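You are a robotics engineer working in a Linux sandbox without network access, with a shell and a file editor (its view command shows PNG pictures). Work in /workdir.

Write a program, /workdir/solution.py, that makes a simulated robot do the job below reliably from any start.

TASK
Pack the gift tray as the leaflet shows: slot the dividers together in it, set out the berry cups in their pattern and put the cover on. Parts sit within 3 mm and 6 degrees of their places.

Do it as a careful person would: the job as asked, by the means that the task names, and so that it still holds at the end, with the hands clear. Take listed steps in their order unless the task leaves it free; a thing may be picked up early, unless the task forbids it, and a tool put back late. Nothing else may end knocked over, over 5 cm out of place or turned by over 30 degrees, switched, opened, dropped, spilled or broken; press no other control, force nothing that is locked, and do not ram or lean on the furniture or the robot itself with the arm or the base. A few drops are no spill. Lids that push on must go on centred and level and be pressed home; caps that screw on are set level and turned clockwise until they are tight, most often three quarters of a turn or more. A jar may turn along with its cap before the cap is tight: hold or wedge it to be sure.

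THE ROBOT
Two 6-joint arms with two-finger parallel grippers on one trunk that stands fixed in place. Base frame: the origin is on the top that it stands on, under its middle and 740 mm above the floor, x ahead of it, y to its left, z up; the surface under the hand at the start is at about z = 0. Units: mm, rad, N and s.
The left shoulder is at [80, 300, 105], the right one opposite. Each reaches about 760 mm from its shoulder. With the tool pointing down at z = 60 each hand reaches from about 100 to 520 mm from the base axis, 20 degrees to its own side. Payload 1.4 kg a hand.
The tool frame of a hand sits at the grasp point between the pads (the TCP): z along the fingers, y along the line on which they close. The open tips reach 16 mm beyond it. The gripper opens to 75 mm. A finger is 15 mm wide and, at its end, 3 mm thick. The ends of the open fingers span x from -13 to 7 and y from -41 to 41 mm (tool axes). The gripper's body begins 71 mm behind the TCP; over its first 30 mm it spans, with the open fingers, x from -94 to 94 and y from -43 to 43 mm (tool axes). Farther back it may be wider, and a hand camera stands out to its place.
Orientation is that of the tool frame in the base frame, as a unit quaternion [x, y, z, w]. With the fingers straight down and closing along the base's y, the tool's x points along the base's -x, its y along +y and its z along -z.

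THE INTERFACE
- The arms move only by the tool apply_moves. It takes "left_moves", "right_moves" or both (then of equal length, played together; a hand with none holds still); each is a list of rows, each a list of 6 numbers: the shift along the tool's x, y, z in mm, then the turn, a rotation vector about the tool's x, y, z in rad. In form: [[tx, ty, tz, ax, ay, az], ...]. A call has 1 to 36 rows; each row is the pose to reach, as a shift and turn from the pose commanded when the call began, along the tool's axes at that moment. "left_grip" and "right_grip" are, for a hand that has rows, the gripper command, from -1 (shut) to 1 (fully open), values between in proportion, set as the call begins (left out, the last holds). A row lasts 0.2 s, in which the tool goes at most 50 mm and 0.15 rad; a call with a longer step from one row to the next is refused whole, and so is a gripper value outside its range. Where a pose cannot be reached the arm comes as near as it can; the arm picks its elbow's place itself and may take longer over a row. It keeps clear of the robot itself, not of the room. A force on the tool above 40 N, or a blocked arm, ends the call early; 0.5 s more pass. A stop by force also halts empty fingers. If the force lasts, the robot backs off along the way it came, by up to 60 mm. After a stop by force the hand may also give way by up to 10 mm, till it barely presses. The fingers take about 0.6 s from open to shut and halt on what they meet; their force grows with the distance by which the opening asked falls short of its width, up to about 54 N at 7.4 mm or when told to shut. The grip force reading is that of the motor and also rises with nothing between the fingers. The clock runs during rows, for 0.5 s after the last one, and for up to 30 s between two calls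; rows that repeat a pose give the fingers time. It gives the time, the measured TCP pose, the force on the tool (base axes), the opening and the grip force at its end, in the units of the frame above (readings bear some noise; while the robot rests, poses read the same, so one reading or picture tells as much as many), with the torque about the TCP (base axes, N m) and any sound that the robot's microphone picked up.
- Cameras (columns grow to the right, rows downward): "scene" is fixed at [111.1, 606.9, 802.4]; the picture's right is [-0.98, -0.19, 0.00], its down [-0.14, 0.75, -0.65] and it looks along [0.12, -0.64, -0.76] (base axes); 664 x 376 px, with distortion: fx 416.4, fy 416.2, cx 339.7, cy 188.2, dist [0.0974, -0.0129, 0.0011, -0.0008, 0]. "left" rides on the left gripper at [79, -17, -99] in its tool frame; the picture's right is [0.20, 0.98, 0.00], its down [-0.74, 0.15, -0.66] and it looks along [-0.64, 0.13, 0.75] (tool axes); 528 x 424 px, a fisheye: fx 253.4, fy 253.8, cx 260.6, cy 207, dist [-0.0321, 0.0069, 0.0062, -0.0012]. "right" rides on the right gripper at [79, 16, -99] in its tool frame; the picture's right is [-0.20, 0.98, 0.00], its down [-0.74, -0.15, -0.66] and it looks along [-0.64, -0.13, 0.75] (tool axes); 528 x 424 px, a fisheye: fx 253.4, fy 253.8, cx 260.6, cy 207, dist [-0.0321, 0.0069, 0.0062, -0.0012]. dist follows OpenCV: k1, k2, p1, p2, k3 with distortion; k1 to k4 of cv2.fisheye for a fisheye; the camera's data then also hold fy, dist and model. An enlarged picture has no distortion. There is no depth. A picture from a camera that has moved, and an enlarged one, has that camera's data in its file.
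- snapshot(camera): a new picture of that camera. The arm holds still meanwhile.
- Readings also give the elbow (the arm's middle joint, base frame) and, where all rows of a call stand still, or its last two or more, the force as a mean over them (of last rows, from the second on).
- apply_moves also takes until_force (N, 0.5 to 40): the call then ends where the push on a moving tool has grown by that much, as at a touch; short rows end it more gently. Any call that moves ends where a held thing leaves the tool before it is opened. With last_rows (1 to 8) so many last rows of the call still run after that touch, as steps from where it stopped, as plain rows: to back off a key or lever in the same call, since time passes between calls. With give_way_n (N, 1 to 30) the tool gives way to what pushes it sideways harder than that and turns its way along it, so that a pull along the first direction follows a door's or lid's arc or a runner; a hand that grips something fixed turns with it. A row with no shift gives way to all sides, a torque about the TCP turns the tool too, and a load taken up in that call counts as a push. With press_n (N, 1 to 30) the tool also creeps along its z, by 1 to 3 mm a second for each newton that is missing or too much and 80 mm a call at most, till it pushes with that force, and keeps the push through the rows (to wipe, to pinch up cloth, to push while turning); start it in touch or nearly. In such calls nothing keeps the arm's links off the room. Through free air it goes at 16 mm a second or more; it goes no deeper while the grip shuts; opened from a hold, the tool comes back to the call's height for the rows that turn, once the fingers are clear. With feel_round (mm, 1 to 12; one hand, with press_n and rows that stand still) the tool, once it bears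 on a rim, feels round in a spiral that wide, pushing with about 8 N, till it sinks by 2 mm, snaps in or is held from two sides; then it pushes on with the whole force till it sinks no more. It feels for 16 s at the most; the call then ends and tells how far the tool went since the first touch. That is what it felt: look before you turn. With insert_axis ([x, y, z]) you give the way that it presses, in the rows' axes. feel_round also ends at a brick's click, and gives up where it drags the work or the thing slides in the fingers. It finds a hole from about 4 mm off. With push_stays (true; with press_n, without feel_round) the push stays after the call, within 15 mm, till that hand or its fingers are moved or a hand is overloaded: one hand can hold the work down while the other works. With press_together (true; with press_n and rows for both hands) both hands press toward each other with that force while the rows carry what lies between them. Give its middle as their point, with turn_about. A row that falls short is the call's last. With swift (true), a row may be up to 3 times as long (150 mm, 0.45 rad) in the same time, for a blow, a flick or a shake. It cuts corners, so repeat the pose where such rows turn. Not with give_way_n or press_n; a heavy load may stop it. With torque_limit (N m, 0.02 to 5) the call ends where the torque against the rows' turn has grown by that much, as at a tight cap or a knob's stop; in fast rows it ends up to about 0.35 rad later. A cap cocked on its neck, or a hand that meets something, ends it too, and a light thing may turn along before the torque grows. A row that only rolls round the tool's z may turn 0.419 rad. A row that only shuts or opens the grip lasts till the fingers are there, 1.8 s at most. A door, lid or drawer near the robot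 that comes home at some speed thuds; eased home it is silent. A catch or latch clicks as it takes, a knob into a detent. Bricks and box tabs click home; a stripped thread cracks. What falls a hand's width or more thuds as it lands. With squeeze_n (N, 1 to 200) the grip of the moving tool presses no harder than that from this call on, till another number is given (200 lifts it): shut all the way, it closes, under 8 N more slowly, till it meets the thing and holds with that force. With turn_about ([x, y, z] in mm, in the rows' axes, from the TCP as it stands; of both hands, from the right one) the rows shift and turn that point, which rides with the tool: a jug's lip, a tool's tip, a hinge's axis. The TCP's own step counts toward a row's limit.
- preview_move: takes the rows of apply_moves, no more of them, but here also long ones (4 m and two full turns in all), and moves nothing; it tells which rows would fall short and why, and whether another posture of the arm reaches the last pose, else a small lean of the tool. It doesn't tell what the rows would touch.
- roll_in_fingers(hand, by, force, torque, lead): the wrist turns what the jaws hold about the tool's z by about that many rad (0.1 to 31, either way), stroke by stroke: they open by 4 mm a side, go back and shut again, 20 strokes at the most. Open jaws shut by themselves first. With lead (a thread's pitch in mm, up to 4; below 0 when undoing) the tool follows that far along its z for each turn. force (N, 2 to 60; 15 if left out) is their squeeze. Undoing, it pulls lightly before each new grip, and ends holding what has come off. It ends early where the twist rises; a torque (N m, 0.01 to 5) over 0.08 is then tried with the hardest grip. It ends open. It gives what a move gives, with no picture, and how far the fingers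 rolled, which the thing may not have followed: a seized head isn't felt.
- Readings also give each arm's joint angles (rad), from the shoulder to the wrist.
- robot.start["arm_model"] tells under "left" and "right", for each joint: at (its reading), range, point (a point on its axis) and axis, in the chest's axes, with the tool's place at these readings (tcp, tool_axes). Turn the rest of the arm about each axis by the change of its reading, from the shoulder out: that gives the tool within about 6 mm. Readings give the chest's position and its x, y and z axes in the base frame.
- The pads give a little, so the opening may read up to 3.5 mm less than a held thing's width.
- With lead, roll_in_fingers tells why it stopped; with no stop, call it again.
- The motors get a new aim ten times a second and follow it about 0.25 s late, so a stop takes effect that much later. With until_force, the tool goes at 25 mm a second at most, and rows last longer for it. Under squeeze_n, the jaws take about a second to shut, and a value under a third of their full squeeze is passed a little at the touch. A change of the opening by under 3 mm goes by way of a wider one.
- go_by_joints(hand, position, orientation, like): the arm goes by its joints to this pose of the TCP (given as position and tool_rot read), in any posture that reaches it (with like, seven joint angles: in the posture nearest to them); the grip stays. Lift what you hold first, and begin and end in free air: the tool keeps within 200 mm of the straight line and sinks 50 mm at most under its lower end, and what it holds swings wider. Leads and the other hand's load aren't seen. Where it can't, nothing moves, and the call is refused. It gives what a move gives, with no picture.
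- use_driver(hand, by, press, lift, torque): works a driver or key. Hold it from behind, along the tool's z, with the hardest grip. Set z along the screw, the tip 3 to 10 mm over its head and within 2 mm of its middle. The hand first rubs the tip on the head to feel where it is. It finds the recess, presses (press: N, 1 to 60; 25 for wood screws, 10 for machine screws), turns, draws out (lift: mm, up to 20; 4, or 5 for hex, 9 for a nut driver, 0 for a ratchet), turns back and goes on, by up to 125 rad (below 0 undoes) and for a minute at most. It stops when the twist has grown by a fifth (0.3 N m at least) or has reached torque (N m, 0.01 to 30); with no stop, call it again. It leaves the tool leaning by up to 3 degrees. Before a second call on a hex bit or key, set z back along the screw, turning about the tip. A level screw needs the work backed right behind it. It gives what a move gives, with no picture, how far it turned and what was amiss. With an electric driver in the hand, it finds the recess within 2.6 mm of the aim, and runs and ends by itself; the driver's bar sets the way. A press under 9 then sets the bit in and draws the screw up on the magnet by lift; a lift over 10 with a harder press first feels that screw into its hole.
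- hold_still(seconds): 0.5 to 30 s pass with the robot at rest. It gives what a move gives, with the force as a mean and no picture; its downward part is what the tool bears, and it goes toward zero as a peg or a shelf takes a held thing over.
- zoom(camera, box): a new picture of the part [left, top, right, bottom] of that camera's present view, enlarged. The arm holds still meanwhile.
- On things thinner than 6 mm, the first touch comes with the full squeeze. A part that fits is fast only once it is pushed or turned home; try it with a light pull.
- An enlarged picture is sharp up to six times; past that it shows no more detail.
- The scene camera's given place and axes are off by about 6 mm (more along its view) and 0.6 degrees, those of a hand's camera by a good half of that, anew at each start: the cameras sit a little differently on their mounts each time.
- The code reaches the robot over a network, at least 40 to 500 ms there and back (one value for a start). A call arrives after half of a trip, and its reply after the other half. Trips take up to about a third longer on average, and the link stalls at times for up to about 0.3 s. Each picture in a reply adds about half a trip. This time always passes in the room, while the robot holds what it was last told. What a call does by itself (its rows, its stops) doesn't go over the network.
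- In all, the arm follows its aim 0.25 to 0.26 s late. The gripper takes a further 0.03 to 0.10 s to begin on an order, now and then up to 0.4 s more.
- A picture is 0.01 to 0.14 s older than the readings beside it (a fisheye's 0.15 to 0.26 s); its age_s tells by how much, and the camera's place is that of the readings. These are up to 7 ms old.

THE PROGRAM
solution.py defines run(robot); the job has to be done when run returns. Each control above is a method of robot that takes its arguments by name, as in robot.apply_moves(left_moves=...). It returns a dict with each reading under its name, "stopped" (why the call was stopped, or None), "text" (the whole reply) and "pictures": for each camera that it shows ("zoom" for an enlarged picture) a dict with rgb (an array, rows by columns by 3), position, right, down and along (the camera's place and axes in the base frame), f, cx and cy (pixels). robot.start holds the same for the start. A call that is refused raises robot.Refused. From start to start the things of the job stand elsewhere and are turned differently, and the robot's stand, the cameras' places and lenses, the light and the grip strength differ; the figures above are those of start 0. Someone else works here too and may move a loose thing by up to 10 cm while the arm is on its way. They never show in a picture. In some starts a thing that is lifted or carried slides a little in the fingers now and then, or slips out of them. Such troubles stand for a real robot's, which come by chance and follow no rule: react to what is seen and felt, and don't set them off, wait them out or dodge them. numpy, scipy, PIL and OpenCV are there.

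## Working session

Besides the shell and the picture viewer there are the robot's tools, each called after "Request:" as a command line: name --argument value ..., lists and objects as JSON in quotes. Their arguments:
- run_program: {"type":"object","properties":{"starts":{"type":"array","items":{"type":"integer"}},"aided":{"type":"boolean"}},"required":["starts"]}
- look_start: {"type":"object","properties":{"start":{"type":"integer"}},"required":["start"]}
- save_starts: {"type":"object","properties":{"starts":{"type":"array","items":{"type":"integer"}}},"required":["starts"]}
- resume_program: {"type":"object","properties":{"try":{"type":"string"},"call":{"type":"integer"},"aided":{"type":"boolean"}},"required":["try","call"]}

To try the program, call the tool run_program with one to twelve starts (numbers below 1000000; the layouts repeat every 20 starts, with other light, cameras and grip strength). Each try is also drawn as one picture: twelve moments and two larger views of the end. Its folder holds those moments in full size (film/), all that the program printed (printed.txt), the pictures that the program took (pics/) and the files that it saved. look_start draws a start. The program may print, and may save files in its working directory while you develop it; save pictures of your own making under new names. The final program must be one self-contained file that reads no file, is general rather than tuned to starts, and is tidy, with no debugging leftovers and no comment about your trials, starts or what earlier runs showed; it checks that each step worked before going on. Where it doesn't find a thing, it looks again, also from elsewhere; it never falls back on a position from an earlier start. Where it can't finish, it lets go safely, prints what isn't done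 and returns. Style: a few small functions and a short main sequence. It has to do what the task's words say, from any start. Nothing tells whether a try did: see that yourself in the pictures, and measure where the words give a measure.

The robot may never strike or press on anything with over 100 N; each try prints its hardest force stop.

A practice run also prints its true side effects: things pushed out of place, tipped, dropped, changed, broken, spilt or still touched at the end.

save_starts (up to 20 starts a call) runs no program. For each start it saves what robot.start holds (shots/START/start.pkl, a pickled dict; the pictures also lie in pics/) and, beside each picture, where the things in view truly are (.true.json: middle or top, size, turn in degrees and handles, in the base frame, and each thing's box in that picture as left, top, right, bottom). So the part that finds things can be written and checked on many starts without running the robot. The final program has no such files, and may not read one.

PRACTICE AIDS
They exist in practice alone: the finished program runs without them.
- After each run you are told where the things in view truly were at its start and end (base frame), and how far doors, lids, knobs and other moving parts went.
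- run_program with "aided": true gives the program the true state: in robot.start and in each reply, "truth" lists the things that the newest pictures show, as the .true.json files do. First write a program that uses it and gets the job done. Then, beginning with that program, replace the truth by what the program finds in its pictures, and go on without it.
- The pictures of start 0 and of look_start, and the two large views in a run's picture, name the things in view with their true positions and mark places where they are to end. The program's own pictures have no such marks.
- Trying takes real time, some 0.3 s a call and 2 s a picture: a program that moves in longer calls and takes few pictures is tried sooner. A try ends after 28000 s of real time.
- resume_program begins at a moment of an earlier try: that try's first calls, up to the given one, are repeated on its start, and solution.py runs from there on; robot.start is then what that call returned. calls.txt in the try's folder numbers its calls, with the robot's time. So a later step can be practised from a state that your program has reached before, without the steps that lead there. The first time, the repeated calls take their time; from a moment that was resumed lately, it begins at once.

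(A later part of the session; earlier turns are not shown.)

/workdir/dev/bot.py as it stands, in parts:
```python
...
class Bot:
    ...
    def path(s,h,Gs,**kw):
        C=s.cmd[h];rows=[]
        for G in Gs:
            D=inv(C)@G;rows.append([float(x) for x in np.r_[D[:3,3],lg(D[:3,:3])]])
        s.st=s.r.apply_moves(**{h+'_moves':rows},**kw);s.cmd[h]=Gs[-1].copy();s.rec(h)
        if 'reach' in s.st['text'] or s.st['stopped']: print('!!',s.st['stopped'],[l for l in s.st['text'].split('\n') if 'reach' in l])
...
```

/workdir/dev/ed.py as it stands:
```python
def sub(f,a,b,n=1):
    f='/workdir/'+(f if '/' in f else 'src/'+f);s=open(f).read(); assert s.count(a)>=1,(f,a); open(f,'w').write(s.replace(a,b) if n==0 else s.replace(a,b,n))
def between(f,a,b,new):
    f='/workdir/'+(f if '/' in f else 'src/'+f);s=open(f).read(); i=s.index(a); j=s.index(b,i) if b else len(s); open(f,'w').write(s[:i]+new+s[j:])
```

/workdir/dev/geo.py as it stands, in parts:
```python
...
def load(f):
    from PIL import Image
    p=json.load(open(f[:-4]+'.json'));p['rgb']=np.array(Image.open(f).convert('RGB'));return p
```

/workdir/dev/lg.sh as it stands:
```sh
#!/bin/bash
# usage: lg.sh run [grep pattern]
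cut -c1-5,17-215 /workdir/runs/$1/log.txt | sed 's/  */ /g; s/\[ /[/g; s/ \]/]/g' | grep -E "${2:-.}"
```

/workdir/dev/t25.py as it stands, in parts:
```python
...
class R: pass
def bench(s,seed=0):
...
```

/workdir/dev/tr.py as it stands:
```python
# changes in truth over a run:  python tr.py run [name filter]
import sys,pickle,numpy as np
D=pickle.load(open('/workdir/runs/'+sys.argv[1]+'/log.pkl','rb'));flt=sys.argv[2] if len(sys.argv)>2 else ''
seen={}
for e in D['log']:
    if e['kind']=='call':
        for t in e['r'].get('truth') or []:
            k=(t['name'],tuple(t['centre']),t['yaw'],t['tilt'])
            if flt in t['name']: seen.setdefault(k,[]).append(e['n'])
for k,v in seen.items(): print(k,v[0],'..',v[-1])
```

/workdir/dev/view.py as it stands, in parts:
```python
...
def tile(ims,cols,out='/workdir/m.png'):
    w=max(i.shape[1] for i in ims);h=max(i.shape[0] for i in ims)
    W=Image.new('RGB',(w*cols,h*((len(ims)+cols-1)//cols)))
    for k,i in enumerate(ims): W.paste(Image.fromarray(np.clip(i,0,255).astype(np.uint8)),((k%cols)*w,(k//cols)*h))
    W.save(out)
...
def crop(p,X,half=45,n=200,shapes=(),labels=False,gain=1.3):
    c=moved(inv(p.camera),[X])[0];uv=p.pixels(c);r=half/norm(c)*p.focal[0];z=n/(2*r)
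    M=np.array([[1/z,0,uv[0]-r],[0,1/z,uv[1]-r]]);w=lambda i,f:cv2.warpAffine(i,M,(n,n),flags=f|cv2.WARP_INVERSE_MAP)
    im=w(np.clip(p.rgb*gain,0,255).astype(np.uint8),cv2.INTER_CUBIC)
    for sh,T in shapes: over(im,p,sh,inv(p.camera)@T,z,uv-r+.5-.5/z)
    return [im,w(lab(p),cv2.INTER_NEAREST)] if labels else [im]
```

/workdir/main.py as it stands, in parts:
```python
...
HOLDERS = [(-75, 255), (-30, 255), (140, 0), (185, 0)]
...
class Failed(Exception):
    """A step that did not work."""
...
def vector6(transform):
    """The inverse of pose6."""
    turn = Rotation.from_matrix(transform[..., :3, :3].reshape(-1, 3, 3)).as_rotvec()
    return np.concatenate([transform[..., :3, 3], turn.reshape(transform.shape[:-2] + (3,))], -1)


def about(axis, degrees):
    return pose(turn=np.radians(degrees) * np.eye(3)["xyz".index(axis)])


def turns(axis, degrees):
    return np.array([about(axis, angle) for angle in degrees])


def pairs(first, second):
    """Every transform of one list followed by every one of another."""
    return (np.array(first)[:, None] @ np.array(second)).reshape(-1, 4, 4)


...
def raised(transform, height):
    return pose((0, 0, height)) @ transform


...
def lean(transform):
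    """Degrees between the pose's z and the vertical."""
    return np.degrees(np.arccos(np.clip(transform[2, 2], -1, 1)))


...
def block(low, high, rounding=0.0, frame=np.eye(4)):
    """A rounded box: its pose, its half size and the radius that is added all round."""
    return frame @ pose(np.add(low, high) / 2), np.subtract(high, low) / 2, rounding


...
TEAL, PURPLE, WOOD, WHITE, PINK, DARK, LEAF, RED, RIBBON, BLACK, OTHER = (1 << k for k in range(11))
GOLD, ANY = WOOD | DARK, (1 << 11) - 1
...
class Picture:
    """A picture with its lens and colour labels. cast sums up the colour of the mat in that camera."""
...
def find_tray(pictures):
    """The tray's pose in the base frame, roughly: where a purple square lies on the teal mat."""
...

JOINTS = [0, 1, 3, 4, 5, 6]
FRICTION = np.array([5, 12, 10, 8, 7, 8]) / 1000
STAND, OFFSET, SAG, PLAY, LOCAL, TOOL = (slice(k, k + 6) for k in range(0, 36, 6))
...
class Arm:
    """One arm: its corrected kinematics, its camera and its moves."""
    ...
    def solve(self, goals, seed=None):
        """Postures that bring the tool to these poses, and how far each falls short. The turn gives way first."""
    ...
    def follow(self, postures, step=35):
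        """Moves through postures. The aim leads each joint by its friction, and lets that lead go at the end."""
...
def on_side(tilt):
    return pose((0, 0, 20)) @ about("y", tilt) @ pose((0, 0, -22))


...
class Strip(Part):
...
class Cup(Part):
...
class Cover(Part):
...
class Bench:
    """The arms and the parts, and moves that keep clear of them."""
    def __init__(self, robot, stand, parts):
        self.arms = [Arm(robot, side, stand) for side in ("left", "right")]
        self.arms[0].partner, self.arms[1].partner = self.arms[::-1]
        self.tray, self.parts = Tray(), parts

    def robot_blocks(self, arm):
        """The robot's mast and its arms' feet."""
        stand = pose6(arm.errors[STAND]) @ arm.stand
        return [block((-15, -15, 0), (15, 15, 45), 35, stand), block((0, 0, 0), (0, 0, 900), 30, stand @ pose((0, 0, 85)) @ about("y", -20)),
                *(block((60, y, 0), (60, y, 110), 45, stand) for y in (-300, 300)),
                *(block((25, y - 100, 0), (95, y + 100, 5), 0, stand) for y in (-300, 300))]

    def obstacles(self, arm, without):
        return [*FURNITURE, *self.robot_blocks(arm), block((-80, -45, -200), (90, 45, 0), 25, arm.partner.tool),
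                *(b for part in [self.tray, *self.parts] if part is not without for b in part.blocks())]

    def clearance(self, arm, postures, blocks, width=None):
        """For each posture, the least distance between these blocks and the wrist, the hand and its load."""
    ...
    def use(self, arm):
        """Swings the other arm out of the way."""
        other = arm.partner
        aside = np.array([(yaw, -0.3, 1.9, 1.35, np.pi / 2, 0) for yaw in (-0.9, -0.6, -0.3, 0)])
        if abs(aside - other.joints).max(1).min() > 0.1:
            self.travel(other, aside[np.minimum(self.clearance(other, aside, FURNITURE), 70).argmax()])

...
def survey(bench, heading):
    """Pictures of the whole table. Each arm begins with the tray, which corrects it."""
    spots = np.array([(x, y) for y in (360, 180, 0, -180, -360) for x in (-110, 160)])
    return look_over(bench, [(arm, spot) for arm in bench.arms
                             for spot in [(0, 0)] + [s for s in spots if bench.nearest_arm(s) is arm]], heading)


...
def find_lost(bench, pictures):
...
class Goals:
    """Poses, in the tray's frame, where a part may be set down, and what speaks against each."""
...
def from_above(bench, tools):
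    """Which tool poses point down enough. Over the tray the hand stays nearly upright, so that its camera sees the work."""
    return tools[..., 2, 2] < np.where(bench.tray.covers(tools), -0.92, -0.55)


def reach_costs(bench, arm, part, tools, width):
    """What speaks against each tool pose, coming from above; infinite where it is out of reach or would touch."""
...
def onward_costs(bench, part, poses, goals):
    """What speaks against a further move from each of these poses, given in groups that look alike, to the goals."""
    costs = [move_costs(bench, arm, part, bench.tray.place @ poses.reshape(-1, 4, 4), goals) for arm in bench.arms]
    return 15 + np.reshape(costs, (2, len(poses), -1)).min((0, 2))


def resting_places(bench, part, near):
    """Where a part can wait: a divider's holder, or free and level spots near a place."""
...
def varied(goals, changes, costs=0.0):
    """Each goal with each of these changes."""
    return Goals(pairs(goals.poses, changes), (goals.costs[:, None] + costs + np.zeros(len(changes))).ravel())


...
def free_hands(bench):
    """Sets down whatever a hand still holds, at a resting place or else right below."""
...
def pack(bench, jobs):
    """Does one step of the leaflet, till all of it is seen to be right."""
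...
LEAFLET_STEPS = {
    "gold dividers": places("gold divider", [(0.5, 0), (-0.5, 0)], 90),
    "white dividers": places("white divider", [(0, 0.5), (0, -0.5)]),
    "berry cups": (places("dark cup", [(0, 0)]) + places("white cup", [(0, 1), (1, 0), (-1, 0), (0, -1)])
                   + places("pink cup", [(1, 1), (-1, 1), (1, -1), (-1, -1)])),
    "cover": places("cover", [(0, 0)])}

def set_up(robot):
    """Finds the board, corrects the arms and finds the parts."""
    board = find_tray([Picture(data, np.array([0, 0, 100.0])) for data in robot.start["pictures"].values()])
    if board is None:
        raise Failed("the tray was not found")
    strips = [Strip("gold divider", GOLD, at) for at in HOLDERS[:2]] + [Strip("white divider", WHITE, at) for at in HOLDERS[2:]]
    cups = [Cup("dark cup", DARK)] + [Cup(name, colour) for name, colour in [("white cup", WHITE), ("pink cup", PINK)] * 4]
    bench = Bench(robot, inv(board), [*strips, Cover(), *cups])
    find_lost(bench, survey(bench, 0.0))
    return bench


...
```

```bash
cd /workdir/dev && cat > t28.py <<'E'
from t25 import *
b=bench(8);c=[p for p in b.parts if isinstance(p,Cup) and p.place[0,3]>230][0]
b.parts=b.parts[:5]+[c]
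goal=Goals(LEAFLET_STEPS['berry cups'][-1][1]@c.TURNS)
spots, yaws = resting_places(b, c, (c.place + b.tray.place)[:3, 3] / 2), c.TURNS[::2]
onward = onward_costs(b, c, spots.poses[:, None] @ yaws, goal);print(spots.poses[:,:2,3].tolist(),onward)
spots=varied(Goals(spots.poses, spots.costs + np.minimum(onward, 60)), yaws)
tilts = np.array([0, -10, 10, -20, 20])
upright = varied(spots, [raised(about("y", tilt), 16 * abs(np.sin(np.radians(tilt)))) for tilt in tilts], tilts ** 2 / 40)
lying = spots.poses[:, None] @ on_side(100) @ turns("z", (0, 180));oc=onward_costs(b, c, lying, upright)
for l,o in zip(lying[:,0],oc):
    if o<1e9: print(l[:2,3].round(),'%.0f'%np.degrees(np.arctan2(l[1,2],l[0,2])),'%.0f'%o,end=' | ')
for arm in b.arms:
  r=reach_costs(b,arm,c,pairs(c.place@c.TURNS,c.GRASPS),58).reshape(24,-1);print(arm.side,[(i*15,j//2*10-130,j%2,round(r[i,j])) for i,j in zip(*np.nonzero(np.isfinite(r)))])
E
python t28.py
```

```text
[[60.0, -180.0], [60.0, -225.0], [105.0, -180.0], [15.0, -180.0], [105.0, -225.0], [15.0, -225.0], [60.0, -270.0], [-30.0, -180.0], [105.0, -270.0], [150.0, -180.0], [150.0, -225.0], [105.0, -315.0], [150.0, -270.0], [15.0, -270.0]] [23.05 23.   23.14 23.   23.05 22.98 22.98 22.98 23.01 23.35 23.17 22.99 23.09 22.98]
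[  49. -244.] 60 76 | [  60. -247.] 90 78 | [  71. -244.] 120 78 | [  79. -236.] 150 69 | [  82. -225.] 180 70 | [  79. -214.] -150 76 | [  71. -206.] -120 76 | [  60. -203.] -90 70 | [  49. -206.] -60 69 | [  41. -214.] -30 79 | [  49. -199.] 60 76 | [  60. -202.] 90 76 | [  71. -199.] 120 76 | [  79. -191.] 150 76 | [  82. -180.] 180 70 | [  79. -169.] -150 71 | [  71. -161.] -120 76 | [  60. -158.] -90 76 | [  49. -161.] -60 69 | [  41. -169.] -30 78 | [  -4. -191.] 30 76 | [   4. -199.] 60 78 | [  15. -202.] 90 76 | [  26. -199.] 120 78 | [  34. -191.] 150 76 | [  37. -180.] 180 69 | [  34. -169.] -150 74 | [  26. -161.] -120 76 | [  15. -158.] -90 76 | [   4. -161.] -60 69 | [  -4. -169.] -30 72 | [  94. -199.] 60 76 | [ 105. -202.] 90 78 | [ 116. -199.] 120 76 | [ 124. -191.] 150 76 | [ 127. -180.] 180 74 | [ 124. -169.] -150 70 | [ 116. -161.] -120 76 | [ 105. -158.] -90 71 | [  94. -161.] -60 69 | [  94. -244.] 60 74 | [ 105. -247.] 90 78 | [ 116. -244.] 120 78 | [ 124. -236.] 150 69 | [ 127. -225.] 180 71 | [ 124. -214.] -150 76 | [ 116. -206.] -120 76 | [ 105. -203.] -90 69 | [  94. -206.] -60 70 | [  -4. -236.] 30 74 | [   4. -244.] 60 78 | [  15. -247.] 90 78 | [  26. -244.] 120 78 | [  34. -236.] 150 69 | [  37. -225.] 180 69 | [  34. -214.] -150 76 | [  26. -206.] -120 76 | [  15. -203.] -90 70 | [   4. -206.] -60 69 | [  -4. -214.] -30 73 | [  49. -289.] 60 70 | [  60. -292.] 90 76 | [  71. -289.] 120 70 | [  79. -281.] 150 69 | [  82. -270.] 180 69 | [  79. -259.] -150 76 | [  71. -251.] -120 76 | [  60. -248.] -90 69 | [  49. -251.] -60 70 | [  41. -259.] -30 79 | [ -49. -191.] 30 79 | [ -41. -199.] 60 76 | [ -30. -202.] 90 76 | [ -19. -199.] 120 76 | [ -11. -191.] 150 75 | [  -8. -180.] 180 69 | [ -11. -169.] -150 76 | [ -19. -161.] -120 76 | [ -30. -158.]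 -90 76 | [ -41. -161.] -60 69 | [ -49. -169.] -30 70 | [  94. -289.] 60 69 | [ 105. -292.] 90 76 | [ 116. -289.] 120 70 | [ 124. -281.] 150 69 | [ 127. -270.] 180 70 | [ 124. -259.] -150 76 | [ 116. -251.] -120 76 | [ 105. -248.] -90 69 | [  94. -251.] -60 70 | [ 139. -199.] 60 77 | [ 150. -202.] 90 78 | [ 161. -199.] 120 76 | [ 169. -191.] 150 76 | [ 172. -180.] 180 76 | [ 169. -169.] -150 70 | [ 161. -161.] -120 76 | [ 150. -158.] -90 70 | [ 139. -161.] -60 70 | [  94. -334.] 60 70 | [ 105. -337.] 90 76 | [ 116. -334.] 120 69 | [ 124. -326.] 150 69 | [ 127. -315.] 180 76 | [ 124. -304.] -150 76 | [ 116. -296.] -120 76 | [ 105. -293.] -90 69 | [  94. -296.] -60 71 | [ 139. -244.] 60 78 | [ 150. -247.] 90 78 | [ 161. -244.] 120 76 | [ 169. -236.] 150 69 | [ 172. -225.] 180 76 | [ 169. -214.] -150 76 | [ 161. -206.] -120 76 | [ 150. -203.] -90 69 | [ 139. -206.] -60 71 | [ 139. -289.] 60 84 | [ 150. -292.] 90 76 | [ 161. -289.] 120 70 | [ 169. -281.] 150 69 | [ 172. -270.] 180 76 | [ 169. -259.] -150 76 | [ 161. -251.] -120 76 | [ 150. -248.] -90 69 | [ 139. -251.] -60 73 | [   4. -289.] 60 71 | [  15. -292.] 90 76 | [  26. -289.] 120 71 | [  34. -281.] 150 69 | [  37. -270.] 180 69 | [  34. -259.] -150 77 | [  26. -251.] -120 76 | [  15. -248.] -90 69 | [   4. -251.] -60 69 | [  -4. -259.] -30 76 | left []
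right [(np.int64(15), np.int64(-130), np.int64(1), 13), (np.int64(15), np.int64(-120), np.int64(1), 10), (np.int64(15), np.int64(-110), np.int64(0), 47), (np.int64(15), np.int64(-110), np.int64(1), 9)]
```

```bash
cd /workdir/dev && cat > t28.py <<'E'
from t25 import *
b=bench(8)
for c in b.parts[5:]:
  print(c.name,c.place[:3,3].round(),round(lean(c.place)))
  if lean(c.place)>40:
    for arm in b.arms:
      r=reach_costs(b,arm,c,pairs(c.place@c.TURNS,c.GRASPS),58).reshape(24,-1);print('   ',arm.side,[(int(i*15),int(j//2*10-130),int(j%2),round(r[i,j])) for i,j in zip(*np.nonzero(r<30))][:12])
E
python t28.py
```

```text
dark cup [ 129. -138.   12.] 0
white cup [ 251. -261.   24.] 100
    left []
    right [(15, -130, 1, 13), (15, -120, 1, 10), (15, -110, 1, 9)]
pink cup [-166. -272.    0.] 0
white cup [-152.  -62.    0.] 0
pink cup [ 179. -344.   12.] 0
white cup [ -30. -417.    0.] 0
pink cup [ 107. -283.   12.] 0
white cup [ 104. -411.   24.] 100
    left []
    right [(0, -130, 0, 8), (0, -130, 1, 8), (0, -120, 0, 6), (0, -120, 1, 5), (0, -110, 0, 5), (0, -110, 1, 4), (0, -100, 0, 4), (0, -100, 1, 3), (0, -90, 0, 5), (0, -90, 1, 4), (0, -80, 0, 6), (0, -80, 1, 5)]
pink cup [-104. -396.   24.] 100
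    left []
    right []
```

```bash
cd /workdir/dev && cat > t28.py <<'E'
from t25 import *
b=bench(8);c=b.parts[-1];b.parts=b.parts[:5]+[c]
for arm in b.arms:
  T=pairs(c.place@c.TURNS,c.GRASPS);idx=np.flatnonzero(from_above(b,T));q,short=arm.solve(T[idx]);qh,sh=arm.solve(raised(T[idx],52),q)
  ob=b.obstacles(arm,c);R=np.array([np.minimum(b.clearance(arm,q,[o],58),b.clearance(arm,qh,[o],58)) for o in ob])
  for k in np.argsort(-R.min(0)+100*(short>0.5))[:12]: print(arm.side,'turn',idx[k]//len(c.GRASPS)*15,'tilt',idx[k]%len(c.GRASPS)//2*10-130,idx[k]%2,'short %.1f %.1f'%(short[k],sh[k]),'room %.1f'%R[:,k].min(),R[:,k].argmin(),q[k])
print(arm.pivots)
ims=[]
for s,X in ((8,(100,-300,60)),(2,(90,270,60)),(12,(90,270,60))):
    d=pickle.load(open(f'/workdir/shots/{s}/start.pkl','rb'));p=Picture(d['pictures']['scene'],np.array([0,0,100.]));ims+=crop(p,X,150,400)
tile(ims,3)
E
python t28.py
```

```text
left turn 15 tilt -130 1 short 0.0 7.7 room -44.8 7 [ 1.51  1.17  0.48  0.95  1.74 -0.22]
left turn 45 tilt -130 0 short 0.0 0.0 room -45.4 7 [ 1.64  1.06  0.89  0.54  2.19 -0.51]
left turn 30 tilt -130 0 short 0.0 0.5 room -45.6 7 [ 1.58  1.1   0.7   0.76  1.97 -0.35]
left turn 15 tilt -130 0 short 0.0 8.5 room -46.5 7 [ 1.51  1.19  0.44  0.96  1.74 -0.22]
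left turn 30 tilt -130 1 short 0.0 0.3 room -47.0 7 [ 1.58  1.08  0.72  0.75  1.97 -0.35]
left turn 45 tilt -130 1 short 0.0 0.0 room -47.0 7 [ 1.64  1.04  0.9   0.54  2.19 -0.5 ]
left turn 150 tilt 120 1 short 54.4 54.3 room -8.5 0 [ 1.32  0.76  1.72 -0.3   0.89 -2.02]
left turn 150 tilt 110 0 short 59.0 58.9 room -11.6 0 [ 1.31  0.78  1.6  -0.09  0.84 -2.02]
left turn 150 tilt 120 0 short 54.2 54.2 room -11.8 0 [ 1.32  0.77  1.71 -0.3   0.89 -2.02]
left turn 150 tilt 110 1 short 59.1 59.1 room -13.3 11 [ 1.31  0.77  1.6  -0.09  0.83 -2.02]
left turn 150 tilt 130 1 short 50.0 49.9 room -15.3 1 [ 1.34  0.76  1.81 -0.47  0.96 -2.02]
left turn 225 tilt 110 1 short 35.8 35.8 room -16.4 7 [ 1.61  0.79  1.62 -0.14  2.38  2.02]
right turn 345 tilt -90 1 short 0.0 0.0 room -0.8 7 [-0.54 -0.32  2.57  1.21  1.56  1.  ]
right turn 345 tilt -80 1 short 0.0 0.0 room -0.8 7 [-0.71 -0.18  2.55  1.2   1.48  0.84]
right turn 165 tilt 80 1 short 0.0 7.8 room -0.9 7 [-0.15 -0.43  2.57  1.32  1.27 -1.77]
right turn 345 tilt -70 1 short 0.0 0.0 room -1.0 7 [-0.83 -0.01  2.52  1.2   1.42  0.72]
right turn 165 tilt 70 1 short 0.1 21.4 room -1.0 7 [-0.39 -0.33  2.55  1.37  1.2  -2.02]
right turn 165 tilt 120 1 short 0.0 0.0 room -1.1 7 [ 0.75 -0.21  2.57  1.2   1.67 -0.89]
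right turn 165 tilt 130 1 short 0.0 0.0 room -1.1 7 [ 0.88 -0.05  2.55  1.19  1.74 -0.75]
right turn 345 tilt -130 1 short 0.0 12.3 room -1.3 7 [ 0.41 -0.36  2.57  1.36  1.97  1.95]
right turn 165 tilt 130 0 short 0.0 0.0 room -1.8 7 [ 0.88 -0.04  2.56  1.18  1.74 -0.76]
right turn 330 tilt -100 1 short 0.0 4.0 room -1.9 0 [-0.24 -0.11  2.47  1.28  1.71  1.28]
right turn 345 tilt -90 0 short 0.0 0.0 room -1.9 7 [-0.54 -0.32  2.58  1.19  1.56  1.  ]
right turn 150 tilt 100 1 short 0.0 6.6 room -1.9 0 [ 0.29 -0.13  2.48  1.3   1.45 -1.41]
[[  60.  -300.1   64.2]
 [  80.  -299.9  105.1]
 [ 198.2 -298.9  341.2]
 [ 449.3 -296.7  365. ]
 [ 486.8 -296.4  290. ]
 [ 446.5 -296.5  255.7]]
```

View /workdir/m.png

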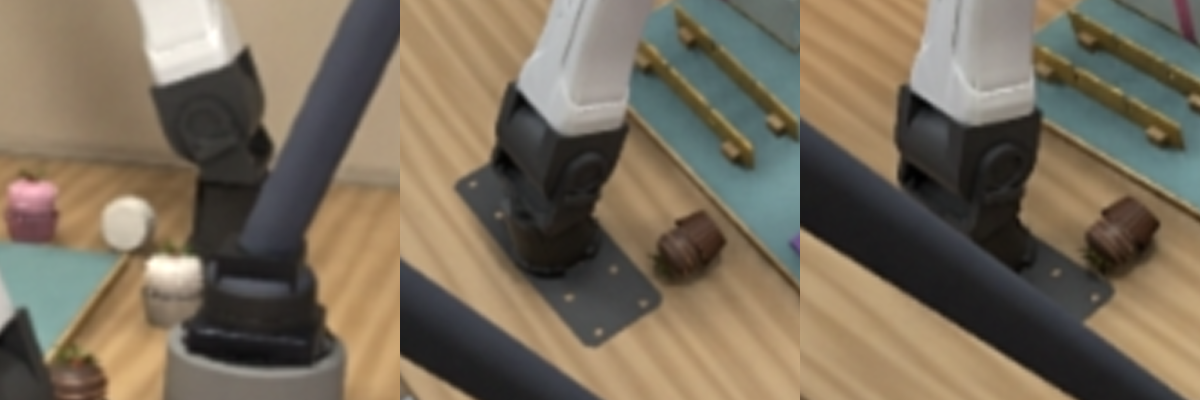

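```bash
cd /workdir/dev && python - <<'E'
from ed import *
sub('e_bench.py','''                *(block((60, y, 0), (60, y, 110), 45, stand) for y in (-300, 300)),
''','''                *(block((60, y, low), (60, y, 105), radius, stand) for y in (-300, 300) for low, radius in ((0, 40), (105, 60))),
''')
between('f_steps.py','def set_up(robot)',None,'''def find_board(robot):
    """The board's pose in the base frame. If the first pictures don't show it, the hands turn to look from elsewhere."""
    pictures, arms = list(robot.start["pictures"].values()), [Arm(robot, side, np.eye(4)) for side in SIDES]
    for turn in (0.3, 0.6, -0.3, None):
        board = find_tray([Picture(data, np.array([0, 0, 100.0])) for data in pictures])
        if board is not None:
            return board
        if turn is not None:
            for arm, other, sign in zip(arms, arms[::-1], (1, -1)):
                arm.partner = other
                arm.follow([np.array([sign * turn, *FOLDED])])
            pictures = [robot.snapshot(camera=camera)["pictures"][camera] for camera in ("scene", *SIDES)]
    raise Failed("the tray was not found")


def set_up(robot):
    """Finds the board, corrects the arms and finds the parts."""
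    strips = [Strip("gold divider", GOLD, at) for at in HOLDERS[:2]] + [Strip("white divider", WHITE, at) for at in HOLDERS[2:]]
    cups = [Cup("dark cup", DARK)] + [Cup(name, colour) for name, colour in [("white cup", WHITE), ("pink cup", PINK)] * 4]
    bench = Bench(robot, inv(find_board(robot)), [*strips, Cover(), *cups])
    find_lost(bench, survey(bench, 0.0))
    return bench


def run(robot):
    bench, to_do = None, dict(LEAFLET_STEPS)
    try:
        bench = set_up(robot)
        for step, jobs in LEAFLET_STEPS.items():
            pack(bench, jobs)
            del to_do[step]
    except (Failed, robot.Refused) as trouble:
        print(f"Not done: {', '.join(to_do)} ({trouble}).")
    if bench:
        free_hands(bench)
        for arm in bench.arms:
            bench.use(arm)
''')
sub('c_arm.py','JOINTS = [0, 1, 3, 4, 5, 6]\n','SIDES, JOINTS = ("left", "right"), [0, 1, 3, 4, 5, 6]\nFOLDED = (-0.3, 1.9, 1.35, np.pi / 2, 0)\n')
sub('e_bench.py','for side in ("left", "right")]','for side in SIDES]')
sub('e_bench.py','(yaw, -0.3, 1.9, 1.35, np.pi / 2, 0)','(yaw, *FOLDED)')
E
python mk.py dev; cd ..; python - <<'E'
import pickle,sys,time
sys.path.insert(0,'/workdir')
from main import *
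class R: pass
r=R();r.start=pickle.load(open('shots/7/start.pkl','rb'));t=time.time();print(vector6(find_board(r)),time.time()-t)
E
```

```text
[282. 180.   0.   0.   0.   0.] 0.3174264430999756
```

Request:
run_program --starts '[20,5,9,16]' --aided true

```text
start 20: the program ran to its end; ended at 600 s after 239 calls; force stops 0; side effects: none; picture: runs/018_start20/film.png
truly, at the start (base frame, mm): divider strip middle [215.0, 235.0, 26.0], turned -90.0 degrees; divider strip middle [260.0, 235.0, 26.0], turned -90.0 degrees; divider strip middle [430.0, -20.0, 26.0], turned -90.0 degrees; divider strip middle [475.0, -20.0, 26.0], turned -90.0 degrees; berry cup middle [355.0, -273.0, 37.0], turned -34.0 degrees; berry cup middle [420.0, -167.0, 37.0], turned -131.0 degrees; berry cup middle [156.0, -227.0, 25.0], turned -162.0 degrees; berry cup middle [201.0, -410.0, 25.0], turned -115.0 degrees; berry cup middle [491.0, -286.0, 37.0], turned -167.0 degrees; berry cup middle [138.0, -69.0, 25.0], turned -30.0 degrees; berry cup middle [310.0, -185.0, 37.0], turned 172.0 degrees; berry cup middle [377.0, -408.0, 25.0], turned -124.0 degrees; berry cup middle [430.0, -262.0, 37.0], turned 99.0 degrees; gift cover middle [400.0, 235.0, 56.0], turned -90.0 degrees; gift tray parts board middle [340.0, -20.0, 12.0], turned -90.0 degrees; gift tray middle [290.0, -20.0, 29.0], turned -90.0 degrees
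truly, at the end (base frame, mm): divider strip middle [215.0, 235.0, 26.0], turned -90.0 degrees; divider strip middle [172.0, 475.0, 33.0], turned 55.0 degrees; divider strip middle [430.0, -20.0, 26.0], turned -90.0 degrees; divider strip middle [475.0, -20.0, 26.0], turned -90.0 degrees; berry cup middle [355.0, -273.0, 37.0], turned -34.0 degrees; berry cup middle [420.0, -167.0, 37.0], turned -131.0 degrees; berry cup middle [156.0, -227.0, 25.0], turned -162.0 degrees; berry cup middle [201.0, -410.0, 25.0], turned -115.0 degrees; berry cup middle [491.0, -286.0, 37.0], turned -167.0 degrees; berry cup middle [138.0, -69.0, 25.0], turned -30.0 degrees; berry cup middle [310.0, -185.0, 37.0], turned 172.0 degrees; berry cup middle [377.0, -408.0, 25.0], turned -124.0 degrees; berry cup middle [430.0, -262.0, 37.0], turned 99.0 degrees; gift cover middle [400.0, 235.0, 56.0], turned -90.0 degrees; gift tray middle [194.0, 435.0, 37.0], turned 54.0 degrees
Not done: gold dividers, white dividers, berry cups, cover (the tray was not found).

start 5: the program ran to its end; ended at 647 s after 356 calls; force stops 0; side effects: none; picture: runs/018_start5/film.png
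truly, at the start (base frame, mm): divider strip middle [215.0, 385.0, 26.0], turned -90.0 degrees; divider strip middle [260.0, 385.0, 26.0], turned -90.0 degrees; divider strip middle [430.0, 130.0, 26.0], turned -90.0 degrees; divider strip middle [475.0, 130.0, 26.0], turned -90.0 degrees; berry cup middle [448.0, -57.0, 37.0], turned -66.0 degrees; berry cup middle [322.0, -106.0, 37.0], turned 54.0 degrees; berry cup middle [240.0, -43.0, 37.0], turned 108.0 degrees; berry cup middle [407.0, -128.0, 37.0], turned -14.0 degrees; berry cup middle [137.0, 166.0, 25.0], turned -26.0 degrees; berry cup middle [255.0, -274.0, 25.0], turned -48.0 degrees; berry cup middle [174.0, -258.0, 25.0], turned -136.0 degrees; berry cup middle [468.0, -207.0, 37.0], turned 27.0 degrees; berry cup middle [136.0, -183.0, 25.0], turned -43.0 degrees; gift cover middle [373.0, 397.0, 56.0], turned -90.0 degrees; gift tray parts board middle [340.0, 130.0, 12.0], turned -90.0 degrees; gift tray middle [290.0, 130.0, 29.0], turned -90.0 degrees
truly, at the end (base frame, mm): divider strip middle [318.0, 130.0, 31.0], turned 90.0 degrees; divider strip middle [261.0, 130.0, 31.0], turned 90.0 degrees; divider strip middle [290.0, 159.0, 31.0], turned -180.0 degrees; divider strip middle [290.0, 102.0, 31.0], turned -180.0 degrees; berry cup middle [448.0, -57.0, 37.0], turned -66.0 degrees; berry cup middle [290.0, 186.0, 42.0], turned -142.0 degrees; berry cup middle [240.0, -43.0, 37.0], turned 108.0 degrees; berry cup middle [347.0, 131.0, 42.0], turned 16.0 degrees; berry cup middle [288.0, 130.0, 42.0], turned -131.0 degrees; berry cup middle [289.0, 73.0, 42.0], turned 44.0 degrees; berry cup middle [174.0, -258.0, 25.0], turned -136.0 degrees; berry cup middle [234.0, 132.0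, 42.0], turned 57.0 degrees; berry cup middle [136.0, -183.0, 25.0], turned -43.0 degrees; gift cover middle [373.0, 397.0, 56.0], turned -89.0 degrees; gift tray middle [289.0, 130.0, 29.0], turned -90.0 degrees; gift tray parts board middle [340.0, 130.0, 12.0], turned -90.0 degrees
Not done: berry cups, cover (no hand can reach the pink cup).

start 9: the program ran to its end; ended at 1465 s after 904 calls; force stops 0; side effects: none; picture: runs/018_start9/film.png
truly, at the start (base frame, mm): divider strip middle [215.0, 385.0, 26.0], turned -90.0 degrees; divider strip middle [260.0, 385.0, 26.0], turned -90.0 degrees; divider strip middle [430.0, 130.0, 26.0], turned -90.0 degrees; divider strip middle [475.0, 130.0, 26.0], turned -90.0 degrees; berry cup middle [310.0, -266.0, 25.0], turned -85.0 degrees; berry cup middle [321.0, -81.0, 37.0], turned 58.0 degrees; berry cup middle [367.0, -194.0, 37.0], turned -103.0 degrees; berry cup middle [211.0, -54.0, 37.0], turned 66.0 degrees; berry cup middle [453.0, -122.0, 37.0], turned 177.0 degrees; berry cup middle [134.0, -165.0, 25.0], turned -113.0 degrees; berry cup middle [129.0, -69.0, 25.0], turned 130.0 degrees; berry cup middle [237.0, -195.0, 37.0], turned 28.0 degrees; berry cup middle [469.0, -22.0, 37.0], turned -67.0 degrees; gift cover middle [383.0, 456.0, 56.0], turned -94.0 degrees; gift tray parts board middle [340.0, 130.0, 12.0], turned -90.0 degrees; gift tray middle [290.0, 130.0, 29.0], turned -90.0 degrees
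truly, at the end (base frame, mm): divider strip middle [319.0, 131.0, 31.0], turned 90.0 degrees; divider strip middle [262.0, 131.0, 31.0], turned 90.0 degrees; divider strip middle [291.0, 159.0, 31.0], turned 0.0 degrees; divider strip middle [291.0, 102.0, 31.0], turned -180.0 degrees; berry cup middle [349.0, 74.0, 42.0], turned -90.0 degrees; berry cup middle [234.0, 131.0, 42.0], turned 59.0 degrees; berry cup middle [238.0, 187.0, 42.0], turned 10.0 degrees; berry cup middle [348.0, 131.0, 42.0], turned 66.0 degrees; berry cup middle [292.0, 132.0, 42.0], turned -138.0 degrees; berry cup middle [290.0, 188.0, 42.0], turned -24.0 degrees; berry cup middle [350.0, 186.0, 42.0], turned -111.0 degrees; berry cup middle [292.0, 74.0, 42.0], turned 88.0 degrees; berry cup middle [234.0, 72.0, 42.0], turned -54.0 degrees; gift cover middle [240.0, 262.0, 76.0], turned -94.0 degrees; gift tray middle [291.0, 130.0, 29.0], turned -90.0 degrees; gift tray parts board middle [340.0, 130.0, 12.0], turned -90.0 degrees
Not done: cover (the cover is not in its place).

start 16: the program ran to its end; ended at 607 s after 363 calls; force stops 0; side effects: none; picture: runs/018_start16/film.png
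truly, at the start (base frame, mm): divider strip middle [215.0, 335.0, 26.0], turned -90.0 degrees; divider strip middle [260.0, 335.0, 26.0], turned -90.0 degrees; divider strip middle [430.0, 80.0, 26.0], turned -90.0 degrees; divider strip middle [475.0, 80.0, 26.0], turned -90.0 degrees; berry cup middle [133.0, -22.0, 25.0], turned -29.0 degrees; berry cup middle [448.0, -120.0, 37.0], turned -147.0 degrees; berry cup middle [278.0, -61.0, 37.0], turned 82.0 degrees; berry cup middle [397.0, -198.0, 37.0], turned -80.0 degrees; berry cup middle [155.0, -148.0, 25.0], turned -14.0 degrees; berry cup middle [345.0, -115.0, 37.0], turned -169.0 degrees; berry cup middle [434.0, -348.0, 19.0], turned -177.0 degrees; berry cup middle [151.0, 169.0, 25.0], turned -78.0 degrees; berry cup middle [499.0, -213.0, 37.0], turned -32.0 degrees; gift cover middle [388.0, 386.0, 56.0], turned 178.0 degrees; gift tray parts board middle [340.0, 80.0, 12.0], turned -90.0 degrees; gift tray middle [290.0, 80.0, 29.0], turned -90.0 degrees
truly, at the end (base frame, mm): divider strip middle [261.0, 81.0, 31.0], turned 90.0 degrees; divider strip middle [318.0, 81.0, 31.0], turned 90.0 degrees; divider strip middle [289.0, 109.0, 31.0], turned 0.0 degrees; divider strip middle [290.0, 52.0, 31.0], turned 0.0 degrees; berry cup middle [133.0, -22.0, 25.0], turned -29.0 degrees; berry cup middle [448.0, -120.0, 37.0], turned -147.0 degrees; berry cup middle [278.0, -61.0, 37.0], turned 82.0 degrees; berry cup middle [397.0, -198.0, 37.0], turned -80.0 degrees; berry cup middle [290.0, 79.0, 42.0], turned -39.0 degrees; berry cup middle [347.0, 80.0, 42.0], turned 29.0 degrees; berry cup middle [434.0, -348.0, 19.0], turned -177.0 degrees; berry cup middle [291.0, 136.0, 42.0], turned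 -122.0 degrees; berry cup middle [499.0, -213.0, 37.0], turned -32.0 degrees; gift cover middle [388.0, 386.0, 56.0], turned 178.0 degrees; truffle middle [200.0, 783.0, 8.0], turned 36.0 degrees; gift tray middle [290.0, 80.0, 29.0], turned -90.0 degrees
Not done: berry cups, cover (the white cup is not in its place).
```

```bash
cd /workdir
for r in 20 5; do echo == $r; dev/lg.sh 018_start$r 'PICK|DONE|FAILED|INSPECT|NOT HOME|found|!!|END' | cut -c1-170 | head -44; done
```

```text
== 20
[28 found [('cover', [111, 255], 1), ('dark c', [201, -266], 0), ('white ', [130, -146], 0), ('pink c', [140, -242], 0), ('white ', [-152, -49], 0), ('pink c', [20, -165]
[28 PICK gold divider [-30. 255. 12. 0. 0. 90.] 2 goals cost 18 left tilt 15
[44 NOT HOME 5.2
[51 found all
[55 found all
[82 found all
[108 found all
[108 FAILED the tray was not found
[111 NOT HOME 13.3
[118 found all
[122 found all
[147 found all
[173 found all
[173 FAILED the tray was not found
[181 found [('cover', [108, 257], 0), ('dark c', [201, -266], 0), ('white ', [130, -146], 0), ('pink c', [140, -242], 0), ('white ', [-152, -49], 0), ('pink c', [20, -165
[185 found [('cover', [108, 257], 0), ('dark c', [201, -266], 0), ('white ', [130, -146], 0), ('pink c', [140, -242], 0), ('white ', [-152, -49], 0), ('pink c', [20, -165
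[211 found [('cover', [108, 257], 0), ('dark c', [201, -266], 0), ('white ', [130, -146], 0), ('pink c', [140, -242], 0), ('white ', [-152, -49], 0), ('pink c', [20, -165
[238 found [('cover', [108, 257], 0), ('dark c', [201, -266], 0), ('white ', [130, -146], 0), ('pink c', [140, -242], 0), ('white ', [-152, -49], 0), ('pink c', [20, -165
[238 FAILED the tray was not found
[239 END cpu 31 {'in go_by_joints': 1, 'in apply_moves': 398, 'in snapshot': 125}
== 5
[29 found [('cover', [83, 267], 1), ('dark c', [-153, 36], 0), ('white ', [32, -236], 0), ('pink c', [-51, -174], 0), ('white ', [-35, -405], 0), ('pink c', [-117, -389],
[29 PICK gold divider [-75. 255. 12. 0. 0. 90.] 2 goals cost 16 left tilt 0
[54 DONE gold divider [28.5 0.] 0.07
[54 PICK gold divider [-30. 255. 12. 0. 0. 90.] 2 goals cost 39 left tilt 15
[82 DONE gold divider [-28.5 0.] 0.19
[86 INSPECT True
[86 PICK white divider [140. 0. 12. 0. 0. 90.] 2 goals cost 17 left tilt 0
[109 DONE white divider [0. 28.5] 0.15
[109 PICK white divider [185. 0. 12. 0. 0. 90.] 2 goals cost 18 left tilt 0
[129 DONE white divider [0. -28.5] 0.09
[133 INSPECT True
[133 PICK dark cup [-153. 36. -0. 0. 0. -0.] 24 goals cost 9 left tilt 0
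[157 DONE dark cup [0. 0.] 0.93
[157 PICK white cup [32. -236. 12. -0. 0. 0.] 24 goals cost 12 left tilt 20
[160 FAILED something has been moved
[165 found all
[165 PICK white cup [32. -236. 12. -0. -0. -60.] 24 goals cost 12 left tilt 20
[169 FAILED something has been moved
[174 found all
[174 PICK white cup [32. -236. 12. -0. -0. -60.] 24 goals cost 12 left tilt 20
[205 PICK white cup [4. 59. 17. 0. -0. 45.] 24 goals cost 21 left tilt 10
[226 PICK white cup [-2. 54. 17. -0. -0. -45.] 24 goals cost 22 left tilt 10
[248 DONE white cup [0. 57.] 0.11
[248 PICK white cup [-34. -405. -0. -0. 0. 0.] 96 goals cost 37 right tilt 0
[254 FAILED something has been moved
[258 found all
[258 PICK white cup [117. -258. 12. -0. -0. 0.] 24 goals cost 13 right tilt 20
[293 DONE white cup [57. 0.] 0.25
[293 PICK white cup [178. -338. 12. 0. -0. 0.] 24 goals cost 11 right tilt 20
[327 DONE white cup [-57. 0.] 0.57
[327 PICK white cup [-72. -466. -0. 0. 0. -0.] 24 goals cost 9 right tilt 10
[355 DONE white cup [0. -57.] 0.49
[355 FAILED no hand can reach the pink cup
[356 END cpu 36 {'in go_by_joints': 1, 'in apply_moves': 352, 'in snapshot': 128}
```

View /workdir/runs/018_start20/film.png

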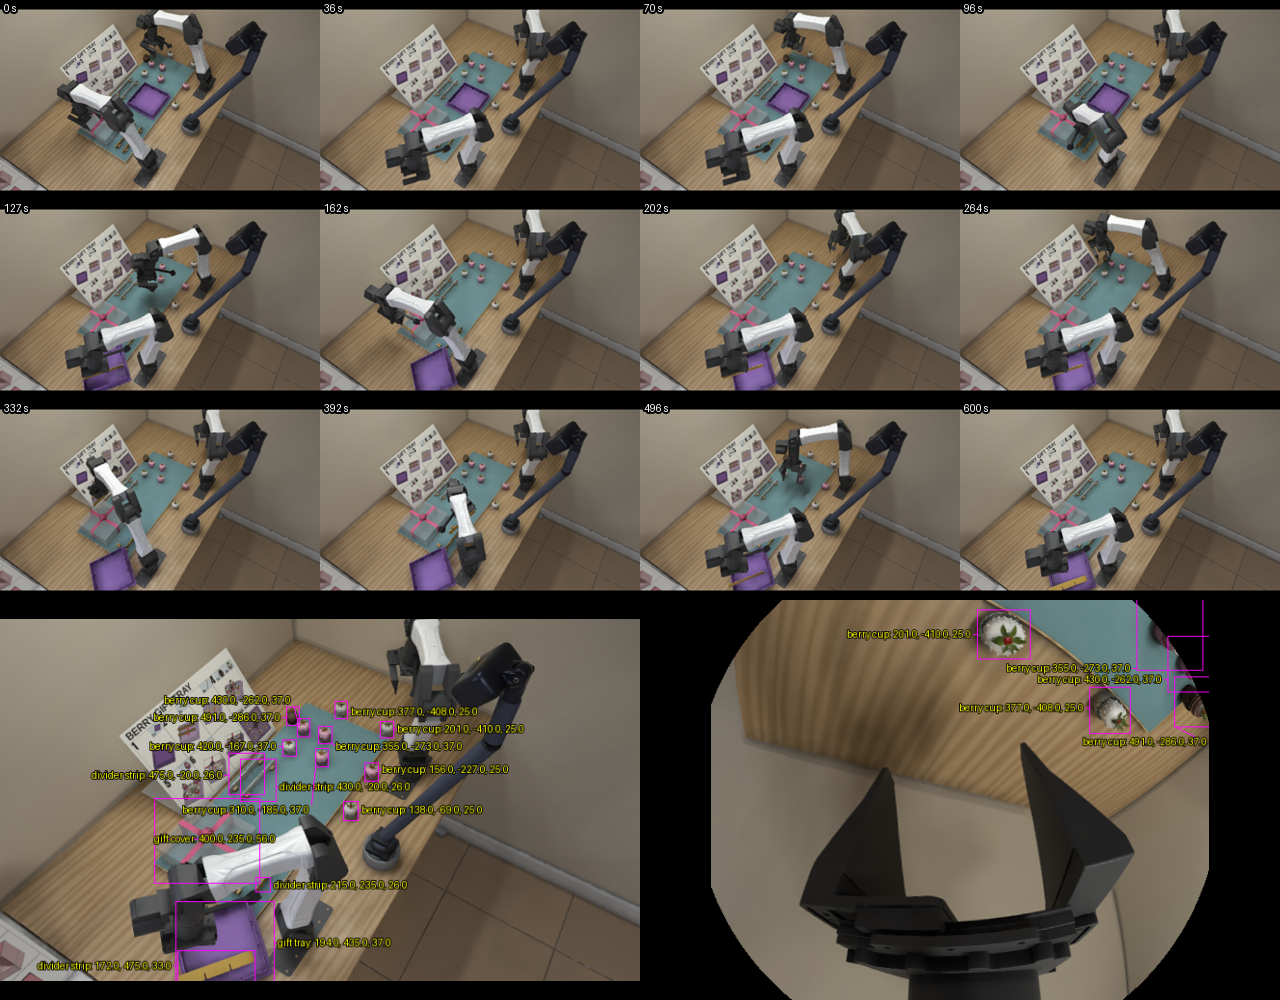

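```bash
cd /workdir && cat > dev/lg.sh <<'E'
#!/bin/bash
# usage: lg.sh run [grep pattern] [from] [to]
cut -c1-5,17-215 /workdir/runs/$1/log.txt | sed 's/  */ /g; s/\[ /[/g; s/ \]/]/g; s/-0\. /0 /g; s/\. / /g; s/\.\]/]/g; s/est-true/e-t/; s/shares/sh/; s/share/sh/' | grep -E "${2:-.}" | awk -F'[][ ]' -v a=${3:-0} -v b=${4:-99999} '{n=$2+0} n>=a && n<=b'
E
dev/lg.sh 018_start20 . 30 48; tail -1 runs/017_start1/log.txt | cut -c1-60; grep -h "^\[7[01]" runs/017_start1/log.txt | tail -1 | cut -c1-30; for r in 9 16; do tail -1 runs/018_start$r/log.txt; done; cd dev; cat > calls.py <<'E'
# python calls.py run from to
import sys,pickle,numpy as np
np.set_printoptions(precision=1,suppress=True,linewidth=200)
L=pickle.load(open('/workdir/runs/'+sys.argv[1]+'/log.pkl','rb'))['log']
for e in L:
    if e['kind']=='call' and int(sys.argv[2])<=e['n']<=int(sys.argv[3]) and e['name']!='snapshot':
        s='left' if 'left_moves' in e['kw'] or e['kw'].get('hand')=='left' else 'right';r=e['r'];m=e['kw'].get(s+'_moves',[[0]*6])
        print(e['n'],s[0],len(m),'rows last',np.array(m[-1][:3]),'pos',r[s+'_position'],'F',r[s+'_force'],'w',r[s+'_width'],r[s+'_gripper_force'],r['stopped'] or '',r.get('sound',''))
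E
python calls.py 018_start20 36 47; python tr.py 018_start20 'gift tray' | head -8;  python tr.py 018_start20 'strip' | head -16
```

```text
[32 look l sh 0.54 0.53 jump [0.33 0.72 0.3 0.07 0.12 0.14] at [-30 267 123] tray [0.08 0.75 0.05] e-t [0.43 0.49 -0.5]
[32 measure gold divider True sh 0.61 [-28.89 254.99 11.92 0.75 -0.76 -89.75] e-t [0.87 -0.01 -0.08] tilt 0 yaw -90.0
[32 measure cover True sh 0.85 [108.42 257.02 13.09 0.22 0.09 0.08] e-t [-1.51 1.85 1.09] tilt 0 yaw -90.0
[34 look l sh 0.52 0.43 jump [-0.29 0.17 -0.26 0.02 0.06 0.12] at [-30 265 76] tray [-0.12 0.78 0.1] e-t [0.08 0.75 -0.5]
[34 measure gold divider True sh 0.83 [-29.72 255.29 12.07 0.1 -0.09 -90.14] e-t [0.25 0.29 0.07] tilt 0 yaw -90.0
[34 measure cover True sh 0.84 [107.99 257.45 12.86 0.14 0.02 0.17] e-t [-1.99 2.35 0.86] tilt 0 yaw -90.0
[39 look l sh 0.49 0.37 jump [0.18 0.11 0.2 0.03 -0.01 0.03] at [-31 266 76] tray [-0.09 0.79 0.11] e-t [-0.12 0.78 -0.5]
[39 inhand None sh 0.89 w 1.5 [1.96 0 -30.63 -0.09 15.27 -0.03] place [-30.96 256.2 46.92 0.18 0.44 -90.25] e-t [0.08 1.1 0.92] tilt 0 yaw -90.0
[39 PUT gold divider 2 left tilt 15
[41 look l sh 0.32 0.74 jump [-0.19 -0.19 -0.57 0.1 -0.07 0.03] at [29 10 79] tray [0.11 0.06 0.01] e-t [-0.09 0.79 -0.5]
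[41 inhand None sh 0.98 w 1.5 [2.23 -0.01 -30.15 -0.15 15.03 -0.04] place [28.62 0.19 49.98 -0.04 0.18 -89.84] e-t [-0.35 1.17 0.98] tilt 0 yaw -90.0
[44 look l sh 0.26 0.72 jump [-0.28 -0.12 0.59 -0.06 -0.06 -0.01] at [29 11 57] tray [0.09 -0.25 0.04] e-t [0.11 0.06 -0.5]
[44 inhand None sh 0.78 w 1.7 [4.17 -0.04 -30.68 -0.12 10.66 0.4] place [29.11 -0.91 28.39 -3.3 -4.15 -89.29] e-t [-0.03 0.24 -0.66] tilt 8 yaw -90.0
[44 NOT HOME 5.2
[46 look l sh 0.00 0.00 jump [0 0 0 0 0 -0] at [29 12 77] tray [0.09 -0.25 0.04] 
[46 inhand None sh 0.80 w 1.7 [4.54 0.01 -30.79 -0.06 10.37 0.36] place [28.92 -0.26 48.11 -3.42 -3.8 -89.24] e-t [0.85 -0.14 1.06] tilt 8 yaw -90.0

[718  1378  990] Traceback (mo
[904  1465 1194] END cpu 91 {'in go_by_joints': 3, 'in apply_moves': 833, 'in snapshot': 263}
[363   607  514] END cpu 49 {'in go_by_joints': 1, 'in apply_moves': 338, 'in snapshot': 122}
36 l 4 rows last [ 4.3  0.4 16.5] pos [260.3, 245.7, 39.3] F [0.8, -0.4, 0.3] w 8.2 0.0  
37 l 1 rows last [ 0. -0. -0.] pos [260.2, 244.9, 39.4] F [-1.3, 0.8, 0.0] w 1.5 28.3  
38 l 6 rows last [ -8.6  -1.1 -32.9] pos [259.4, 245.2, 73.6] F [-0.2, 0.9, -0.4] w 1.5 28.2  
40 l 19 rows last [-245.3   63.5   54.9] pos [320.9, -8.3, 77.0] F [0.1, 0.5, -0.3] w 1.5 28.7  
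42 l 9 rows last [ 8.1  1.1 35. ] pos [320.6, -7.3, 54.9] F [-0.8, 0.4, 5.8] w 1.7 26.2  
43 l 3 rows last [-0.9 -0.2 -7.7] pos [321.1, -6.9, 55.1] F [-1.1, 1.3, 2.6] w 1.7 26.2  
45 l 5 rows last [ -6.3  -0.  -26.6] pos [321.2, -5.8, 74.5] F [1.4, -0.6, -0.9] w 1.7 26.9  
47 l 30 rows last [ 421.1 -145.1 -194.3] pos [177.4, 448.2, 164.1] F [-0.4, -0.3, -2.8] w 1.7 26.2  
('gift tray parts board', (340.0, -20.0, 12.0), -90.0, 0) 1 .. 238
('gift tray', (290.0, -20.0, 29.0), -90.0, 0) 1 .. 44
('gift tray leaflet', (615.0, -20.0, 133.0), -90.0, 0) 12 .. 223
('gift tray', (290.0, -19.0, 46.0), -90.0, 2) 45 .. 46
('gift tray', (203.0, 442.0, 135.0), 52.0, 4) 47 .. 48
('gift tray', (203.0, 442.0, 134.0), 52.0, 4) 49 .. 50
('gift tray', (200.0, 441.0, 122.0), 52.0, 8) 51 .. 51
('gift tray', (187.0, 430.0, 45.0), 53.0, 18) 52 .. 61
('divider strip', (215.0, 235.0, 26.0), -90.0, 0) 1 .. 234
('divider strip', (260.0, 235.0, 26.0), -90.0, 0) 1 .. 37
('divider strip', (430.0, -20.0, 26.0), -90.0, 0) 1 .. 239
('divider strip', (475.0, -20.0, 26.0), -90.0, 0) 1 .. 239
('divider strip', (259.0, 235.0, 60.0), -90.0, 0) 38 .. 39
('divider strip', (319.0, -21.0, 63.0), -90.0, 0) 40 .. 41
('divider strip', (319.0, -20.0, 43.0), -90.0, 8) 42 .. 44
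('divider strip', (318.0, -19.0, 61.0), -90.0, 8) 45 .. 46
('divider strip', (181.0, 460.0, 151.0), 52.0, 5) 47 .. 47
('divider strip', (181.0, 461.0, 151.0), 52.0, 5) 48 .. 51
('divider strip', (181.0, 461.0, 151.0), 52.0, 6) 52 .. 55
('divider strip', (181.0, 461.0, 152.0), 52.0, 6) 56 .. 56
('divider strip', (352.0, 13.0, 119.0), -149.0, 34) 57 .. 57
('divider strip', (353.0, 12.0, 119.0), -149.0, 34) 58 .. 59
('divider strip', (175.0, 349.0, 144.0), -43.0, 11) 60 .. 61
('divider strip', (436.0, 340.0, 145.0), 0.0, 7) 62 .. 63
```

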